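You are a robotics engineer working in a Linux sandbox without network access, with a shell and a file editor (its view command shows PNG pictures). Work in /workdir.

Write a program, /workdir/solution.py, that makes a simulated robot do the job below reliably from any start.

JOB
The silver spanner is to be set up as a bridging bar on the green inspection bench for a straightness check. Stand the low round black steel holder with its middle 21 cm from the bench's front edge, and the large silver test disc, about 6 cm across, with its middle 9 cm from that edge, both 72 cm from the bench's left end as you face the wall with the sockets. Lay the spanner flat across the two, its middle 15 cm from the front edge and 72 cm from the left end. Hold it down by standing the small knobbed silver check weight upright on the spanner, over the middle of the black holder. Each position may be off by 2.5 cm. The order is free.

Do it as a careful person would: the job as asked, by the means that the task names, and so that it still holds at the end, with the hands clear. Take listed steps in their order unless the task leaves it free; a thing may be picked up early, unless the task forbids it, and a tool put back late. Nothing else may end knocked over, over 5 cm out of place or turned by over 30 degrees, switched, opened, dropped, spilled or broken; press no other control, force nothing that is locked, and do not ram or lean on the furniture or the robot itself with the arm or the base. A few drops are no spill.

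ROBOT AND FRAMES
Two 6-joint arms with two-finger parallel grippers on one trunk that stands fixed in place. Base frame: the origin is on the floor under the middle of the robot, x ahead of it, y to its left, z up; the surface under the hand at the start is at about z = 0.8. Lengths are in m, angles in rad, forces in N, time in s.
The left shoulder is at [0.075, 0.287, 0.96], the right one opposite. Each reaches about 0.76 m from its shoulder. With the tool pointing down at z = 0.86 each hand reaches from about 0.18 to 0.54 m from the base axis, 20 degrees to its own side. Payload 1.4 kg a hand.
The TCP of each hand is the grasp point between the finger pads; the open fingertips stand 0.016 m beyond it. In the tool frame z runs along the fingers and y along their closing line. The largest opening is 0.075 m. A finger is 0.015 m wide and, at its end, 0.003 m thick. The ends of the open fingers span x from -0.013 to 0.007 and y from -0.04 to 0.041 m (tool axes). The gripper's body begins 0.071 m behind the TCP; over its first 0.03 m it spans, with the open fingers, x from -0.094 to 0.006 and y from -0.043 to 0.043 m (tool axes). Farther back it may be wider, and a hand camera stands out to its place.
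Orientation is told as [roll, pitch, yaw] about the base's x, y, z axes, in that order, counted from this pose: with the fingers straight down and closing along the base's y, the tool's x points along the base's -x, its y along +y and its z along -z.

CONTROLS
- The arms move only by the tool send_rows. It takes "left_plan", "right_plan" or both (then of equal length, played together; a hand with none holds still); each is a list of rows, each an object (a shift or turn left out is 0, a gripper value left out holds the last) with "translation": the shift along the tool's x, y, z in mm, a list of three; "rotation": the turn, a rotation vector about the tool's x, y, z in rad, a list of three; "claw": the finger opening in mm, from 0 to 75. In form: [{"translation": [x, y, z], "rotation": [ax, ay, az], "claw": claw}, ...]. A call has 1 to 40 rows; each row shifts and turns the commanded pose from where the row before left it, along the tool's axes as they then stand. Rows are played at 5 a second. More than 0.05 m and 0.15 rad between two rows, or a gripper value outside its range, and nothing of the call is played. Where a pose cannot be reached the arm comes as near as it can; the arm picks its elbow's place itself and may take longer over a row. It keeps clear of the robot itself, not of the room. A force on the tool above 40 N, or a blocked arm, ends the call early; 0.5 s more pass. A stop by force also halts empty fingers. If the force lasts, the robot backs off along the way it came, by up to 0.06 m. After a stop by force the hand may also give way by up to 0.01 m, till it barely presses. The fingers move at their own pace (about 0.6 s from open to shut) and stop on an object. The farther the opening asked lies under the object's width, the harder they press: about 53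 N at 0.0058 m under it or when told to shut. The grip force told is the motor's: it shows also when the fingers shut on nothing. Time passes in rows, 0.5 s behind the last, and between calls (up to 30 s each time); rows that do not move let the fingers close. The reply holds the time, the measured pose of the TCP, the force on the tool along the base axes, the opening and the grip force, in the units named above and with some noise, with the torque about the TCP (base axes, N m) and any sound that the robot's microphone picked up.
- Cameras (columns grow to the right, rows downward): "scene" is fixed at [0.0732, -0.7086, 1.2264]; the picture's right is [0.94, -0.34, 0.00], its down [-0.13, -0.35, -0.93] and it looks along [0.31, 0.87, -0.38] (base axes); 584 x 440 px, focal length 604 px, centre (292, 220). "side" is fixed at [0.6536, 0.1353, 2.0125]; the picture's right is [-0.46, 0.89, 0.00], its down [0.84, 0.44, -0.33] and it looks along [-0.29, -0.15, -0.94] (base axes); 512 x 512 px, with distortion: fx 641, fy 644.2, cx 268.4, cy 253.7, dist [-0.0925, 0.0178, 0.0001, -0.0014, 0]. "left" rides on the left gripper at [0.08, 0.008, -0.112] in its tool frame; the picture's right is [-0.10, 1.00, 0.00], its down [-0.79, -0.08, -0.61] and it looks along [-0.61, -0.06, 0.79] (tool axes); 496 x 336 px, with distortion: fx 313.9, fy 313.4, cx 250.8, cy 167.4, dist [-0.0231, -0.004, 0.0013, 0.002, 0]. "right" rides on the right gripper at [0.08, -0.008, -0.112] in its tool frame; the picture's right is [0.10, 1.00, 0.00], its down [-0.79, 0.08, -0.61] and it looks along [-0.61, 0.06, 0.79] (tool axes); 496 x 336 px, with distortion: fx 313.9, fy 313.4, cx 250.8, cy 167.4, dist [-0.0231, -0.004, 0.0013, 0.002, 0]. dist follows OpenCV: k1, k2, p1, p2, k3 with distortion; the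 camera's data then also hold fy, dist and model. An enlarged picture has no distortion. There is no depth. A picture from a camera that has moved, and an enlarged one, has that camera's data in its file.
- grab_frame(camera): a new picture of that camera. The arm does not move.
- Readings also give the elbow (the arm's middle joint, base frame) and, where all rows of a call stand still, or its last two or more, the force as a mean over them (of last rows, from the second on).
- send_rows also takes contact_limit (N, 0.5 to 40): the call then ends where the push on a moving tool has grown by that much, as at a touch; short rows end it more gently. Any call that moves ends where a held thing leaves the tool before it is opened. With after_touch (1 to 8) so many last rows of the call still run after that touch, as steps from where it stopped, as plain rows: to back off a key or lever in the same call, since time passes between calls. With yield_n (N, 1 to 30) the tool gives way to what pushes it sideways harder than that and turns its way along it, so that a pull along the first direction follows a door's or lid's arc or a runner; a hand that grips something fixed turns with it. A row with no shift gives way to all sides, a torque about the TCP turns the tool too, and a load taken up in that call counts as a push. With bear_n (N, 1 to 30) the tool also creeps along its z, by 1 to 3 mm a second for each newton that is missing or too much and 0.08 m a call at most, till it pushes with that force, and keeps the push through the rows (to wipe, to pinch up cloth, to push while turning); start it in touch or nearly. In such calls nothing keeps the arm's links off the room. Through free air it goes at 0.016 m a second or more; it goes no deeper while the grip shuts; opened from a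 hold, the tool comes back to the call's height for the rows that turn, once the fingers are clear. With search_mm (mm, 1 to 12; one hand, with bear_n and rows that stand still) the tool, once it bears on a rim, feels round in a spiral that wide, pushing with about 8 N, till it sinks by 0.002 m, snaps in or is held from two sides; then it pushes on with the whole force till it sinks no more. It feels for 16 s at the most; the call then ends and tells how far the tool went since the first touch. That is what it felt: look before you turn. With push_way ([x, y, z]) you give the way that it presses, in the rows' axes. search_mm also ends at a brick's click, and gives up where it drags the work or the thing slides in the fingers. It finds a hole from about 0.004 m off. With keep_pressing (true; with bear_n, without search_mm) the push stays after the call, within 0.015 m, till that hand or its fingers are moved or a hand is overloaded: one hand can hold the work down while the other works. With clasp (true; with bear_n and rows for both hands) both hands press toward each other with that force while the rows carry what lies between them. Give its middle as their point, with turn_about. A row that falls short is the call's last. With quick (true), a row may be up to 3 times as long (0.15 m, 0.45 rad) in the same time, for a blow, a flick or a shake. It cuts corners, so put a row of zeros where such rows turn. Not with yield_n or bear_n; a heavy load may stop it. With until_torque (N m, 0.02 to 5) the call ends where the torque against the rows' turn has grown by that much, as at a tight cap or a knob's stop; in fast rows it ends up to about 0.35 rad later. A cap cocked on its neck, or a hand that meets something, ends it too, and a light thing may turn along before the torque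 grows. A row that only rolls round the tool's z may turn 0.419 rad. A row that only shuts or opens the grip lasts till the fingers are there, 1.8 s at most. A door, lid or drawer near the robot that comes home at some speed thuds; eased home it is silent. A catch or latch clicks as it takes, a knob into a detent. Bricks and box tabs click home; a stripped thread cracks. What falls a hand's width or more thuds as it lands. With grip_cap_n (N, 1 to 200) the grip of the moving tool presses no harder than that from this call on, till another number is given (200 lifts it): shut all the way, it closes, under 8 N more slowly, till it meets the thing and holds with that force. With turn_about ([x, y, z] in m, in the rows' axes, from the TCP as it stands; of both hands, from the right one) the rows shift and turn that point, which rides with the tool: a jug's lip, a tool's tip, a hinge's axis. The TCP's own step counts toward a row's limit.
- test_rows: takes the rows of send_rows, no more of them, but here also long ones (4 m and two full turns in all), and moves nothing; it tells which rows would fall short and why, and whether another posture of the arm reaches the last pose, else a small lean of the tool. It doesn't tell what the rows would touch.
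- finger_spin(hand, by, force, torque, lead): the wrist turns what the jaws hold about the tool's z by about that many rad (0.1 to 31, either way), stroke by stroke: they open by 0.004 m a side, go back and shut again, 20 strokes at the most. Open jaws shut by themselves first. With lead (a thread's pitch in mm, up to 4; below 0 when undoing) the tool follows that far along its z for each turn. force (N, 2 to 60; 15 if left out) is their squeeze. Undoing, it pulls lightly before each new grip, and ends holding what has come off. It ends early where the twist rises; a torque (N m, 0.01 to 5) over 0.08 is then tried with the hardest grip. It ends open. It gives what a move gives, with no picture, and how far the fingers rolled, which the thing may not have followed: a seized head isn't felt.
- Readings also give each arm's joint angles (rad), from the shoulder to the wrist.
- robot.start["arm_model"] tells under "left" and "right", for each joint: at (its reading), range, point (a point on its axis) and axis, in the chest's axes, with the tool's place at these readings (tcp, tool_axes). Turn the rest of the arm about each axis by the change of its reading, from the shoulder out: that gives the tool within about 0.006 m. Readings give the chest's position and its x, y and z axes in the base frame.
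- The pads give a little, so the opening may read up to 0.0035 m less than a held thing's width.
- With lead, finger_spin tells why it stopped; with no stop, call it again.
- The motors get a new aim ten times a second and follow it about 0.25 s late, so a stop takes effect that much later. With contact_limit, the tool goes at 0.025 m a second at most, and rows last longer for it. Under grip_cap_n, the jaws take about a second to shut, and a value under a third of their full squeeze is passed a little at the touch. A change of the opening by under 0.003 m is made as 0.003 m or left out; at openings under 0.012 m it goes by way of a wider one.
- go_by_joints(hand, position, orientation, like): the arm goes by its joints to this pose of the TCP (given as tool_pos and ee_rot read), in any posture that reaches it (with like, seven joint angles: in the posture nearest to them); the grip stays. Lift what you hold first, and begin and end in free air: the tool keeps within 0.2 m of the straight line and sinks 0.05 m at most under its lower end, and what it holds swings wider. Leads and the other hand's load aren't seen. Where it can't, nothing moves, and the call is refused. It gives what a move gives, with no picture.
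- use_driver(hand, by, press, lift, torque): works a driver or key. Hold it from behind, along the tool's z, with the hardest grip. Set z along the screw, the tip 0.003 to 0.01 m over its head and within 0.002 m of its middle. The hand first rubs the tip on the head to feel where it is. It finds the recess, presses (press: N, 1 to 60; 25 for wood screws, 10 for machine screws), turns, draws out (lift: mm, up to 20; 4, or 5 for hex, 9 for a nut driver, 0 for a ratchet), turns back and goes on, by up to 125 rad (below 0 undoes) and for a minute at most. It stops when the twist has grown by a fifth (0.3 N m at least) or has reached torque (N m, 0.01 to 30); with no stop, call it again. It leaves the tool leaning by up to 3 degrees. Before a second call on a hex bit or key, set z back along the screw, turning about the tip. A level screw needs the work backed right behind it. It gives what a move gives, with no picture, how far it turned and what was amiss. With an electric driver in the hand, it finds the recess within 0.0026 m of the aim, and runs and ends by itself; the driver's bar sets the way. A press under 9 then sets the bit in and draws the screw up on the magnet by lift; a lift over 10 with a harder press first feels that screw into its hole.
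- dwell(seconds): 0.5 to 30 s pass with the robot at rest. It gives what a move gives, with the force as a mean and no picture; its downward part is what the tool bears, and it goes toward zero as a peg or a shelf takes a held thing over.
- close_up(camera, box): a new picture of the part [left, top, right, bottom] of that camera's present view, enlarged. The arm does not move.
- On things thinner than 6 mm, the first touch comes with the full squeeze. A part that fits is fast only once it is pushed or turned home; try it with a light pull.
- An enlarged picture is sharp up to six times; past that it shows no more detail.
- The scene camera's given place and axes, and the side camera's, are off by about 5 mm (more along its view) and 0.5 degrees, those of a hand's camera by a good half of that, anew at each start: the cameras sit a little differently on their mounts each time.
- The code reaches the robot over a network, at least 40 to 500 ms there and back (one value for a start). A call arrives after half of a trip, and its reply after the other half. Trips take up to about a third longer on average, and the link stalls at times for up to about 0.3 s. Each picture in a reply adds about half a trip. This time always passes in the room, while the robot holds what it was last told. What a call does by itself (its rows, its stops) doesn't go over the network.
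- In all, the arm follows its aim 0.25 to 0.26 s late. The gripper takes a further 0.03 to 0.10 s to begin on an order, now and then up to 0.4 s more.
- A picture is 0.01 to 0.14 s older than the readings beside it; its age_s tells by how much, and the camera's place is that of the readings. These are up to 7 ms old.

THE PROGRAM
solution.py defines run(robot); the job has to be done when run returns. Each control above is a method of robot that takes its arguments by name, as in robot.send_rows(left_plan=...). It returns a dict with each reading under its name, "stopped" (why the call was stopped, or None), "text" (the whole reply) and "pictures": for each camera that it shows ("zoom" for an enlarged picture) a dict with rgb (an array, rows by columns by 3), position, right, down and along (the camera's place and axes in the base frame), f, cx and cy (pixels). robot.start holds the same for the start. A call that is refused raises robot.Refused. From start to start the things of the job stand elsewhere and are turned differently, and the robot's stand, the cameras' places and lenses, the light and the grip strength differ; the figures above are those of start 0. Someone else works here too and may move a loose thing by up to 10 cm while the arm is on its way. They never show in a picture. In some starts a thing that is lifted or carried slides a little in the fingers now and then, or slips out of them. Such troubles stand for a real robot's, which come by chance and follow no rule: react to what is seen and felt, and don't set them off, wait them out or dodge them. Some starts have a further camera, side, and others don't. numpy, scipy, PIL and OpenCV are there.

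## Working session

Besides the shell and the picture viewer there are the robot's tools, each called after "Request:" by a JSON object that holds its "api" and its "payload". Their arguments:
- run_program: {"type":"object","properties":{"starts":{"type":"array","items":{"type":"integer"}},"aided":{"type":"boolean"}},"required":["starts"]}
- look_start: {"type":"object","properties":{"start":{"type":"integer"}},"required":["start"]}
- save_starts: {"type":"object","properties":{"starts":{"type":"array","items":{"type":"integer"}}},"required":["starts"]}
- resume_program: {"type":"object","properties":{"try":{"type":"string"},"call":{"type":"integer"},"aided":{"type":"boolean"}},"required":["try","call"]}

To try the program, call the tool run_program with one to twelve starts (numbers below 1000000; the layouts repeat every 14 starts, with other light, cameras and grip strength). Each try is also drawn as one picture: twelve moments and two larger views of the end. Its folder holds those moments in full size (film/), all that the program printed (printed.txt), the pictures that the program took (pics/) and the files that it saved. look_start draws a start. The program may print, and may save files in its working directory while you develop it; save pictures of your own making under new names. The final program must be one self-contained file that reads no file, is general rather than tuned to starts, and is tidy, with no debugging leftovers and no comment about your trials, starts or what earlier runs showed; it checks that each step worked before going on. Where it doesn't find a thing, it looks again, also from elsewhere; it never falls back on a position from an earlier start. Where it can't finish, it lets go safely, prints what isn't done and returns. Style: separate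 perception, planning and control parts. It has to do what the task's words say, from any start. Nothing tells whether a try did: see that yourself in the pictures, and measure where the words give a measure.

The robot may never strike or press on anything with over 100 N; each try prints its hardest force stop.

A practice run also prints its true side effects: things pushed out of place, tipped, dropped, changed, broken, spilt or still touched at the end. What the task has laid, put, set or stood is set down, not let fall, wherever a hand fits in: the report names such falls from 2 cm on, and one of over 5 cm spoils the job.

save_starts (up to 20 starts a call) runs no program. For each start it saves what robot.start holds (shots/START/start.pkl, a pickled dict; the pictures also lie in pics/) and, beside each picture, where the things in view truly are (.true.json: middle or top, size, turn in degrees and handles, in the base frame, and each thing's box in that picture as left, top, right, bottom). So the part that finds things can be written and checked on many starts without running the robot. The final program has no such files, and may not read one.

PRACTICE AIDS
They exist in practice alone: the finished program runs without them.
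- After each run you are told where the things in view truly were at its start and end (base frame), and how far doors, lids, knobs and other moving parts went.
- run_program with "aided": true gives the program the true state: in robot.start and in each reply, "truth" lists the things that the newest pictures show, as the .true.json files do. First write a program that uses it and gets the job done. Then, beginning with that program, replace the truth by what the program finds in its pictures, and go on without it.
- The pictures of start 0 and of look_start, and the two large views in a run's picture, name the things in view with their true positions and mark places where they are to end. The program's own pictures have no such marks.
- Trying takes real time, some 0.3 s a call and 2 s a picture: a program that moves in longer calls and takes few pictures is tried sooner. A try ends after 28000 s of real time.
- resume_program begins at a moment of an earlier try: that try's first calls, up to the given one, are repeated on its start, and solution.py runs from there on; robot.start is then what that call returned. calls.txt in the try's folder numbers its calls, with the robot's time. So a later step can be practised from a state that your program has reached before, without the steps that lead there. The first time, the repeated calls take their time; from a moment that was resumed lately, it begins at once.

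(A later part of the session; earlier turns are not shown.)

```bash
cd /workdir && ls -la . src tools tmp | head -100 && wc -l src/*.py
```

```text
.:
total 48
drwxr-xr-x  9 agent agent 4096 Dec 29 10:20 .
drwxr-xr-x 22 root  root  4096 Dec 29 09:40 ..
drwxr-xr-x  2 agent agent 4096 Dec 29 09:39 pics
drwxr-xr-x 14 agent agent 4096 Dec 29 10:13 runs
drwxr-xr-x 42 agent agent 4096 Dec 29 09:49 shots
-rw-r--r--  1 agent agent 5774 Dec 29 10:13 solution.py
drwxr-xr-x  2 agent agent 4096 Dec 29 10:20 src
drwxr-xr-x  3 agent agent 4096 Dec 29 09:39 start0
drwxr-xr-x  2 agent agent 4096 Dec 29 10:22 tmp
drwxr-xr-x  2 agent agent 4096 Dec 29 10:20 tools

src:
total 40
drwxr-xr-x 2 agent agent 4096 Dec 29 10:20 .
drwxr-xr-x 9 agent agent 4096 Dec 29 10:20 ..
-rw-r--r-- 1 agent agent  765 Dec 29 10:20 00_head.py
-rw-r--r-- 1 agent agent 6533 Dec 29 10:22 10_geometry.py
-rw-r--r-- 1 agent agent 6471 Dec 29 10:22 20_views.py
-rw-r--r-- 1 agent agent 9388 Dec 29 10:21 25_map.py

tmp:
total 12864
drwxr-xr-x 2 agent agent    4096 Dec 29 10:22 .
drwxr-xr-x 9 agent agent    4096 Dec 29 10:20 ..
-rw-r--r-- 1 agent agent 2435481 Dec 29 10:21 a.png
-rw-r--r-- 1 agent agent 1672107 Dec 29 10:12 b.png
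-rw-r--r-- 1 agent agent   23157 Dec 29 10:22 built.py
-rw-r--r-- 1 agent agent    2766 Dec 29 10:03 fit.py
-rw-r--r-- 1 agent agent     808 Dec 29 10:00 loc.py
-rw-r--r-- 1 agent agent 2053529 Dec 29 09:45 m_right.png
-rw-r--r-- 1 agent agent 3491817 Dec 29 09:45 m_scene.png
-rw-r--r-- 1 agent agent 3442984 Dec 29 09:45 m_side.png
-rw-r--r-- 1 agent agent     585 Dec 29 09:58 map1.py
-rw-r--r-- 1 agent agent    1742 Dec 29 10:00 map2.py
-rw-r--r-- 1 agent agent    1054 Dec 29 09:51 reach.py
-rw-r--r-- 1 agent agent    1359 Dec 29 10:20 t1.py
-rw-r--r-- 1 agent agent     645 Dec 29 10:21 t2.py
-rw-r--r-- 1 agent agent     914 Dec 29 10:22 t3.py

tools:
total 3292
drwxr-xr-x 2 agent agent    4096 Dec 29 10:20 .
drwxr-xr-x 9 agent agent    4096 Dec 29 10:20 ..
-rw-r--r-- 1 agent agent    1460 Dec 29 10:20 dev.py
-rw-r--r-- 1 agent agent    4193 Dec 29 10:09 exp_head.py
-rw-r--r-- 1 agent agent    1562 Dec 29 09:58 geo.py
-rw-r--r-- 1 agent agent    1721 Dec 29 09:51 kin.py
-rw-r--r-- 1 agent agent 3328492 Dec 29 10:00 map.npz
-rw-r--r-- 1 agent agent     560 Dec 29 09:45 mont.py
-rw-r--r-- 1 agent agent     870 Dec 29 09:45 summ.py
-rw-r--r-- 1 agent agent    3863 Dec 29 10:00 tex.py
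   25 src/00_head.py
  173 src/10_geometry.py
  144 src/20_views.py
  180 src/25_map.py
  522 total
```

```bash
cd /workdir && cat src/00_head.py src/10_geometry.py
```

```text
"""Set up a spanner as a bridging bar on the inspection bench.

The hands' cameras survey the bench. The scratches on its top tie the pictures
together, which calibrates both arms and gives a map. The bench's front edge and
left end fix the places of the holder, the disc, the spanner and the weight.
Each thing is measured again from close by, taken, carried low, set down and
checked.

Parts, in this order: geometry, perception, planning, control, the job.
Lengths are in m and angles in rad.
"""
import itertools
from dataclasses import dataclass, field

import cv2
import numpy as np
from scipy import ndimage, optimize
from scipy.spatial.transform import Rotation

BENCH_Z = 0.8
UP = np.array([0.0, 0.0, 1.0])
HANDS = ("left", "right")
FULL_OPENING = 0.075


# ----------------------------------------------------------------------------
# Geometry
# ----------------------------------------------------------------------------

FINGERS_DOWN = np.diag([-1.0, 1.0, -1.0])
MOVING_JOINTS = [0, 1, 3, 4, 5, 6]


def rotation(vector):
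    return cv2.Rodrigues(np.asarray(vector, float))[0]


def rotation_vector(matrix):
    sine = 0.5 * np.array([matrix[2, 1] - matrix[1, 2], matrix[0, 2] - matrix[2, 0],
                           matrix[1, 0] - matrix[0, 1]])
    size = np.linalg.norm(sine)
    angle = np.arctan2(size, 0.5 * (np.trace(matrix) - 1))
    if angle > 3.0:
        return Rotation.from_matrix(matrix).as_rotvec()
    return sine * (angle / size) if size > 1e-12 else sine


def nearest_rotation(columns):
    return Rotation.from_matrix(np.array(columns, float).T).as_matrix()


def tool_axes(yaw, lean):
    """Tool axes with a level closing line; lean swings the fingers from down to ahead."""
    return rotation([0, 0, yaw]) @ rotation([0, -lean, 0]) @ FINGERS_DOWN


def heading(yaw):
    return np.array([np.cos(yaw), np.sin(yaw), 0.0])


def wrapped(angle):
    return (angle + np.pi) % (2 * np.pi) - np.pi


class Pose:
    """A place p and axes R (columns). A twist is a shift and a turn about p, in the outer axes."""

    def __init__(self, p, R=None):
        self.p = np.array(p, float)
        self.R = np.eye(3) if R is None else R

    def __matmul__(self, inner):
        return Pose(self.p + self.R @ inner.p, self.R @ inner.R)

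    def inverse(self):
        return Pose(-self.R.T @ self.p, self.R.T)

    def apply(self, points):
        return np.asarray(points) @ self.R.T + self.p

    def local(self, points):
        return (np.asarray(points) - self.p) @ self.R

    def shifted(self, shift):
        return Pose(self.p + shift, self.R)

    def twisted(self, twist):
        return Pose(self.p + twist[:3], rotation(twist[3:]) @ self.R)

    def twist_to(self, other):
        return np.concatenate([other.p - self.p, rotation_vector(other.R @ self.R.T)])

    @property
    def yaw(self):
        return np.arctan2(self.R[1, 0], self.R[0, 0])

    @property
    def tilt(self):
        return np.arccos(np.clip(self.R[2, 2], -1, 1))


class ArmModel:
    """An arm's kinematics, and a linear model of how its true tool pose differs from the read one.

    The model's terms are joint offsets, sag of the three pitch joints, an offset
    of the tool and an offset of the arm's base.
    """

    TERM_SPREAD = np.concatenate([np.full(6, 0.03), [0.02, 0.03, 0.05], np.full(3, 0.005), np.full(3, 0.06),
                                  np.full(3, 0.012), np.full(3, 0.01)])

    def __init__(self, start, hand):
        given = start["arm_model"][hand]
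        chest = Pose(start["chest position"], nearest_rotation(start["chest axes"]))
        self.home = np.array(given["at"])[MOVING_JOINTS]
        self.limits = np.array(given["range"])[MOVING_JOINTS].T
        self.points = chest.apply(np.array(given["point"])[MOVING_JOINTS])
        axes = np.array(given["axis"])[MOVING_JOINTS] @ chest.R.T
        self.axes = axes / np.linalg.norm(axes, axis=1, keepdims=True)
        self.tool = chest @ Pose(given["tcp"], nearest_rotation(given["tool_axes"]))
        self.terms = np.zeros(len(self.TERM_SPREAD))
        self.residue = np.zeros(6)

    def chain(self, joints):
        """The read tool pose, the joints' places and the Jacobian."""
        link = Pose(np.zeros(3))
        points, axes = np.empty((6, 3)), np.empty((6, 3))
        for i in range(6):
            points[i], axes[i] = link.p + link.R @ self.points[i], link.R @ self.axes[i]
            turn = rotation(self.axes[i] * (joints[i] - self.home[i]))
            link = link @ Pose(self.points[i] - turn @ self.points[i], turn)
        tool = link @ self.tool
        return tool, points, np.vstack([np.cross(axes, tool.p - points).T, axes.T])

    @staticmethod
    def _basis(tool, points, jacobian):
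        basis = np.zeros((6, len(ArmModel.TERM_SPREAD)))
        basis[:, :6] = jacobian
        basis[:, 6:9] = jacobian[:, 1:4] * jacobian[2, 1:4]
        basis[:3, 9:12] = basis[3:, 12:15] = tool.R
        basis[:3, 15:18] = basis[3:, 18:21] = np.eye(3)
        basis[:3, 18:21] = np.cross(np.eye(3), tool.p - points[1]).T
        return basis

    def error_basis(self, joints):
        """The tool's twist for a unit of each term."""
        return self._basis(*self.chain(joints))

    def error(self, joints):
        return self.error_basis(joints) @ self.terms + self.residue

    def read_pose(self, joints):
        return self.chain(joints)[0]

    def true_pose(self, joints):
        return self.read_pose(joints).twisted(self.error(joints))

    def solve(self, pose, seed, margin=0.04, as_read=False):
        """The joint angles near seed that truly put the tool at pose, or None."""
        joints = np.array(seed, float)
        weights = np.array([1, 1, 1, 0.2, 0.2, 0.2])
        before = np.inf
        for step in range(40):
            tool, points, jacobian = self.chain(joints)
            if not as_read:
                tool = tool.twisted(self._basis(tool, points, jacobian) @ self.terms + self.residue)
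            miss = weights * tool.twist_to(pose)
            size = np.linalg.norm(miss)
            if size < 1e-4:
                return joints
            if step > 6 and size > 0.97 * before:
                break
            before = size
            jacobian = weights[:, None] * jacobian
            change = np.linalg.solve(jacobian.T @ jacobian + 2e-5 * np.eye(6), jacobian.T @ miss)
            joints = joints + change * min(1.0, 0.5 / np.abs(change).max())
            joints = np.clip(joints, self.limits[0] + margin, self.limits[1] - margin)
        return None

    def azimuth(self, point):
        """The direction of a point from the arm's upright axis."""
        return np.arctan2(point[1] - self.points[0, 1], point[0] - self.points[0, 0])


def finger_corners(opening, side):
    """Corners of a convex body round one finger, in the tool frame; side is 1 or -1."""
    inner = opening / 2
    return np.array([[x, side * (inner + out), z]
                     for z, xs, outs in ((0.016, (-0.011, 0.007), (0.0, 0.003)),
                                         (-0.071, (-0.094, 0.007), (0.0, 0.024)))
                     for x in xs for out in outs])


def body_corners(opening):
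    half = max(0.043, opening / 2 + 0.024)
    return np.array(list(itertools.product((-0.094, 0.017), (-half, half), (-0.069, -0.101))))
```

```bash
cd /workdir && cat src/20_views.py src/25_map.py
```

```text
# ----------------------------------------------------------------------------
# Perception: pictures
# ----------------------------------------------------------------------------

def blurred(image, sigma):
    return cv2.GaussianBlur(image, (0, 0), sigma)


def masked_blur(image, mask, sigma):
    return blurred(image * mask, sigma) / (blurred(mask, sigma) + 1e-5)


def shrunk(mask, pixels):
    return cv2.erode(mask.astype(np.uint8), np.ones((2 * pixels + 1,) * 2, np.uint8)) > 0


def sample(image, pixels):
    """Bilinear samples at pixels [..., 2]; 0 outside the image."""
    flat = pixels.reshape(-1, 2).astype(np.float32)
    count, width = len(flat), 1024
    flat = np.vstack([flat, np.zeros((-count % width, 2), np.float32)])
    values = cv2.remap(image, flat.reshape(-1, width, 2), None, cv2.INTER_LINEAR)
    return values.reshape((-1,) + image.shape[2:])[:count].reshape(pixels.shape[:-1] + image.shape[2:])


class HandCamera:
    """Where a hand's camera sits on its tool, and what grey looks like to it."""

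    def __init__(self, start, hand):
        picture = start["pictures"][hand]
        seen_from = Pose(picture["position"], nearest_rotation([picture[k] for k in ("right", "down", "along")]))
        self.mount = reported_pose(start, hand).inverse() @ seen_from
        self.grey = np.ones(3, np.float32)


def reported_pose(reply, hand):
    turn = Rotation.from_euler("xyz", reply[hand + "_ee_rot"]).as_matrix()
    return Pose(reply[hand + "_tool_pos"], turn @ FINGERS_DOWN)


def reported_joints(reply, hand):
    return np.array(reply[hand + "_joint angles"])[MOVING_JOINTS]


class View:
    """A hand camera's picture without distortion, and the pose of the tool that took it."""

    def __init__(self, picture, hand, camera, arm, reply):
        self.hand, self.camera, self.arm = hand, camera, arm
        self.K = np.array([[picture["f"], 0, picture["cx"] - 0.5],
                           [0, picture.get("fy", picture["f"]), picture["cy"] - 0.5], [0, 0, 1.0]])
        self.rgb = np.ascontiguousarray(picture["rgb"], np.uint8)
        self.inside = np.ones(self.rgb.shape[:2], bool)
        if "dist" in picture:
            maps = cv2.initUndistortRectifyMap(self.K, np.array(picture["dist"], float), None, self.K,
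                                               self.rgb.shape[1::-1], cv2.CV_32FC1)
            self.inside = cv2.remap(self.inside.astype(np.uint8), *maps, cv2.INTER_NEAREST) > 0
            self.rgb = cv2.remap(self.rgb, *maps, cv2.INTER_CUBIC, borderMode=cv2.BORDER_REPLICATE)
        self.read = reported_pose(reply, hand)
        self.basis = arm.error_basis(reported_joints(reply, hand))
        self.opening = reply[hand + "_width"]
        self.residue = np.zeros(6)

    @property
    def tool(self):
        return self.read.twisted(self.basis @ self.arm.terms + self.residue)

    @property
    def eye(self):
        return self.tool @ self.camera.mount

    def project(self, points, eye=None):
        seen = (eye or self.eye).local(points) @ self.K.T
        return seen[..., :2] / np.maximum(seen[..., 2:], 1e-3)

    def on_plane(self, pixels, z=BENCH_Z):
        eye = self.eye
        rays = np.concatenate([pixels, np.ones(pixels.shape[:-1] + (1,))], -1) @ (eye.R @ np.linalg.inv(self.K)).T
        return eye.p + rays * (z - eye.p[2]) / np.minimum(rays[..., 2:], -1e-3)

    def outline_mask(self, bodies, eye):
        """The pixels covered by convex bodies, each given by its corners."""
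        mask = np.zeros(self.rgb.shape[:2], np.uint8)
        for corners in bodies:
            pixels = np.clip(self.project(corners, eye), -5000, 5000)
            cv2.fillConvexPoly(mask, cv2.convexHull(np.round(pixels).astype(np.int32)), 1)
        return mask > 0

    def gripper_mask(self):
        bodies = [finger_corners(self.opening, 1), finger_corners(self.opening, -1), body_corners(self.opening)]
        return self.outline_mask(bodies, self.camera.mount)

    def clear(self, margin=3):
        """The pixels that show the room and not the gripper."""
        return shrunk(self.inside & ~self.gripper_mask(), margin)

    def colours(self, sigma=0.8):
        """Log brightness and greenness (0 for grey things) of each pixel."""
        logs = np.log(blurred(self.rgb.astype(np.float32), sigma) / self.camera.grey + 6)
        return logs.mean(2), logs[..., 1] - 0.5 * (logs[..., 0] + logs[..., 2])

    def bench_mask(self):
        """The pixels with the muted green of the bench."""
        brightness, greenness = self.colours(1.2)
        return (greenness > 0.085) & (greenness < 0.42) & (brightness > 3.5)


def fingertip_pixel(green, expected):
    """The top of the finger's outline near the expected pixel, in a picture of greenness."""
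    half, scale = 32, 4
    u, v = np.round(expected).astype(int)
    window = blurred(green, 0.6)[v - half:v + half, u - half:u + half]
    window = cv2.resize(window, None, fx=scale, fy=scale, interpolation=cv2.INTER_CUBIC)
    labels, _ = ndimage.label(window < 0.5 * np.median(window[:half * scale]))
    at_foot = labels[-1][labels[-1] > 0]
    if not len(at_foot):
        return None
    rows, columns = np.nonzero(labels == np.bincount(at_foot).argmax())
    if rows.min() == 0:
        return None
    top = np.array([columns[rows < rows.min() + 2 * scale].mean() + 0.5, rows.min()])
    return top / scale - 0.5 + [u - half, v - half]


def calibrate_camera(camera, views):
    """Find the camera's colour cast, and its true place on the tool, from the open fingers."""
    view = views[0]
    stack = np.array([each.rgb for each in views], np.float32)
    grey = np.median(stack.mean(0)[shrunk(view.gripper_mask(), 14)], axis=0)
    camera.grey = (grey / grey.mean()).astype(np.float32)
    stack /= camera.grey
    green = np.percentile(stack[..., 1] - 0.5 * (stack[..., 0] + stack[..., 2]), (50, 65, 80), axis=0).mean(0)
    tips = np.array([[0.0065, side * (FULL_OPENING / 2 + 0.0012), 0.016] for side in (-1, 1)])
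    seen = [fingertip_pixel(green.astype(np.float32), pixel) for pixel in view.project(tips, camera.mount)]
    if any(pixel is None for pixel in seen):
        return False
    fit = optimize.least_squares(lambda shift: (view.project(tips, camera.mount.shifted(shift)) - seen).ravel(),
                                 np.zeros(3), x_scale=0.001)
    if np.abs(fit.fun).max() > 3 or np.linalg.norm(fit.x) > 0.016:
        return False
    camera.mount = camera.mount.shifted(fit.x)
    return True


# ----------------------------------------------------------------------------
# Perception: a map of the bench's scratches calibrates the arms
# ----------------------------------------------------------------------------

class Sheet:
    """The fine texture of the bench top on a level grid of 1 mm; cell (i, j) lies at origin + (i, j) mm."""

    PATCH = 22

    def __init__(self, origin, texture, weight):
        self.origin, self.texture, self.weight = np.array(origin, int), texture, weight
        self._corners = None

    @classmethod
    def of(cls, view, hidden=None, reach=0.52):
        usable = view.clear() & shrunk(view.bench_mask(), 3)
        if hidden is not None:
            usable &= ~hidden
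        eye = view.eye
        spots = view.on_plane(np.argwhere(usable[::6, ::6])[:, ::-1] * 6.0)
        spots = spots[np.linalg.norm(spots - eye.p, axis=1) < reach]
        if len(spots) < 20:
            return cls((0, 0), np.zeros((8, 8), np.float32), np.zeros((8, 8), np.float32))
        origin = np.floor(spots[:, :2].min(0) * 1000) - 5
        rows, columns = (spots[:, :2].max(0) * 1000 - origin + 5).astype(int)
        corner = np.array([origin[0] / 1000, origin[1] / 1000, BENCH_Z]) - eye.p
        warp = view.K @ eye.R.T @ np.column_stack([[0, 0.001, 0], [0.001, 0, 0], corner])
        finest = view.K[0, 0] * 0.001 / np.median(np.linalg.norm(spots - eye.p, axis=1))
        source = np.dstack([view.colours(max(0.3, 0.35 * finest))[0], usable.astype(np.float32)])
        flat = cv2.warpPerspective(source, warp, (int(columns), int(rows)),
                                   flags=cv2.INTER_LINEAR | cv2.WARP_INVERSE_MAP)
        xs, ys = corner[0] + 0.001 * np.arange(rows)[:, None], corner[1] + 0.001 * np.arange(columns)
        distance = np.sqrt(xs ** 2 + ys ** 2 + corner[2] ** 2)
        mask = ((flat[..., 1] > 0.99) & (distance < reach)).astype(np.float32)
        texture = masked_blur(flat[..., 0], mask, 1.0) - masked_blur(flat[..., 0], mask, 3.0)
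        weight = mask * (0.3 / np.maximum(distance, 0.25)) ** 3
        return cls(origin, np.clip(texture, -0.025, 0.025) * mask, weight.astype(np.float32))

    @classmethod
    def mosaic(cls, sheets):
        sheets = [sheet for sheet in sheets if sheet.weight.any()]
        origin = np.min([sheet.origin for sheet in sheets], 0)
        size = np.max([sheet.origin + sheet.texture.shape for sheet in sheets], 0) - origin
        texture, weight = np.zeros(size, np.float32), np.zeros(size, np.float32)
        for sheet in sheets:
            (i, j), (rows, columns) = sheet.origin - origin, sheet.texture.shape
            texture[i:i + rows, j:j + columns] += sheet.texture * sheet.weight
            weight[i:i + rows, j:j + columns] += sheet.weight
        return cls(origin, texture / (weight + 1e-6), weight)

    def window(self, image, centre, half):
        low = centre - self.origin - half
        high = low + 2 * half + 1
        start, end = np.maximum(low, 0), np.minimum(high, image.shape)
        out = np.zeros((2 * half + 1,) * 2, np.float32)
        if (end > start).all():
            out[start[0] - low[0]:end[0] - low[0], start[1] - low[1]:end[1] - low[1]] = \
                image[start[0]:end[0], start[1]:end[1]]
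        return out

    def covers(self, cell):
        i, j = cell - self.origin
        return 0 <= i < self.weight.shape[0] and 0 <= j < self.weight.shape[1] and self.weight[i, j] > 0

    def corners(self):
        """Well spread cells round which the texture fixes both directions."""
        if self._corners is None:
            allowed = cv2.blur((self.weight > 0).astype(np.float32), (2 * self.PATCH,) * 2,
                               borderType=cv2.BORDER_CONSTANT) > 0.65
            found = cv2.goodFeaturesToTrack(blurred(self.texture, 0.8), 90, 0.01, 20,
                                            mask=allowed.astype(np.uint8), blockSize=self.PATCH + 8)
            self._corners = [] if found is None else list(found[:, 0, ::-1].astype(int) + self.origin)
        return self._corners

    def match(self, other, radius):
        """Places here and in the other sheet (m) that show the same scratches, and their weights."""
        here, there, weights = [], [], []
        for cell in self.corners():
            if not other.covers(cell):
                continue
            patch = self.window(self.texture, cell, self.PATCH)
            area = other.window(other.texture, cell, self.PATCH + radius)
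            scores = cv2.matchTemplate(area, patch, cv2.TM_CCORR_NORMED)
            i, j = np.unravel_index(scores.argmax(), scores.shape)
            if scores[i, j] < 0.38 or min(i, j) < 1 or max(i, j) >= 2 * radius:
                continue
            s = scores[i - 1:i + 2, j - 1:j + 2].astype(float)
            mixed = (s[0, 2] + s[2, 0] - s[0, 0] - s[2, 2]) / 4
            curve = np.array([[2 * s[1, 1] - s[0, 1] - s[2, 1], mixed], [mixed, 2 * s[1, 1] - s[1, 0] - s[1, 2]]])
            if np.linalg.eigvalsh(curve)[0] < 0.012:
                continue
            peak = np.array([i, j]) - radius + np.linalg.solve(curve, [s[2, 1] - s[0, 1], s[1, 2] - s[1, 0]]) / 2
            here.append(cell)
            there.append(cell + peak)
            weights.append(np.linalg.cholesky(curve).T * 3000 / np.sqrt(1.15 - s[1, 1]))
        if len(here) < 5:
            return None
        here, there = np.array(here, float), np.array(there)
        _, agreeing = cv2.estimateAffine2D(here, there, ransacReprojThreshold=1.2 + 0.07 * radius)
        if agreeing is None or agreeing.sum() < (7 if radius > 12 else 5):
            return None
        keep = agreeing[:, 0] > 0
        lift = lambda cells: np.column_stack([cells[keep] / 1000, np.full(keep.sum(), BENCH_Z)])
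        return lift(here), lift(there), np.array(weights)[keep]


@dataclass
class Ties:
    """Pixels of a view that show the same spots as pixels of another view, or as places on the map."""
    view: View
    pixels: np.ndarray
    other: View
    targets: np.ndarray
    weights: np.ndarray


def spot_motion(view, spots):
    """How the spots where a view's rays meet the bench move with a twist of its tool."""
    rays, arms = spots - view.eye.p, spots - view.tool.p
    along_bench = np.zeros((len(spots), 2, 3))
    along_bench[:, 0, 0] = along_bench[:, 1, 1] = 1
    along_bench[:, :, 2] = -rays[:, :2] / rays[:, 2:]
    return np.concatenate([along_bench, np.cross(arms[:, None], along_bench)], axis=2)


def adjust(views, all_ties, steps=5):
    """Fit the arms' error terms, and a small residue for each view, to the ties."""
    residue_spread = np.array([0.0012] * 3 + [0.005] * 3)
    arms = list(dict.fromkeys(view.arm for view in views))
    count = len(ArmModel.TERM_SPREAD)
    first = count * len(arms)
    columns = {view: np.r_[count * arms.index(view.arm) + np.arange(count), first + 6 * k + np.arange(6)]
               for k, view in enumerate(views)}
    prior = np.r_[np.tile(ArmModel.TERM_SPREAD, len(arms)), np.tile(residue_spread, len(views))] ** -2.0
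    prior = np.diag(prior)
    for view in views:
        where = columns[view][:count]
        prior[np.ix_(where, where)] += view.basis[:3].T @ view.basis[:3] / 0.015 ** 2
    for step in range(steps):
        state = np.concatenate([arm.terms for arm in arms] + [view.residue for view in views])
        normal, gradient = prior.copy(), prior @ state
        for ties in all_ties:
            spots = ties.view.on_plane(ties.pixels)
            targets = ties.other.on_plane(ties.targets) if ties.other else ties.targets
            miss = np.einsum("nij,nj->ni", ties.weights, (spots - targets)[:, :2])
            trust = 1 / np.sqrt(1 + (miss ** 2).sum(1) / (4.0 * 3 ** (steps - 1 - step)))
            sides = [(ties.view, 1)] + ([(ties.other, -1)] if ties.other else [])
            rows = np.concatenate([sign * spot_motion(view, spots) @ np.hstack([view.basis, np.eye(6)])
                                   for view, sign in sides], axis=2)
            rows = (trust[:, None, None] * ties.weights @ rows).reshape(2 * len(spots), -1)
            where = np.concatenate([columns[view] for view, _ in sides])
            np.add.at(normal, np.ix_(where, where), rows.T @ rows)
            np.add.at(gradient, where, rows.T @ (trust[:, None] * miss).ravel())
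        state = state - np.linalg.solve(normal, gradient)
        for k, arm in enumerate(arms):
            arm.terms = state[count * k:count * (k + 1)]
        for k, view in enumerate(views):
            view.residue = state[first + 6 * k:first + 6 * (k + 1)]


class BenchMap:
    """Built from the survey's views; later views are placed on it."""

    def __init__(self, views):
        for radius in (40, 30, 12, 5):
            sheets = [Sheet.of(view) for view in views]
            all_ties = []
            for (view, sheet), (other, other_sheet) in itertools.combinations(zip(views, sheets), 2):
                found = sheet.match(other_sheet, radius)
                if found:
                    all_ties.append(Ties(view, view.project(found[0]), other, other.project(found[1]), found[2]))
            adjust(views, all_ties)
        self.all_ties = all_ties
        self.sheet = Sheet.mosaic([Sheet.of(view) for view in views])

    def place(self, view, hidden=None):
        """Refine the view's pose on the map; tells whether its scratches were recognised."""
        return True
```

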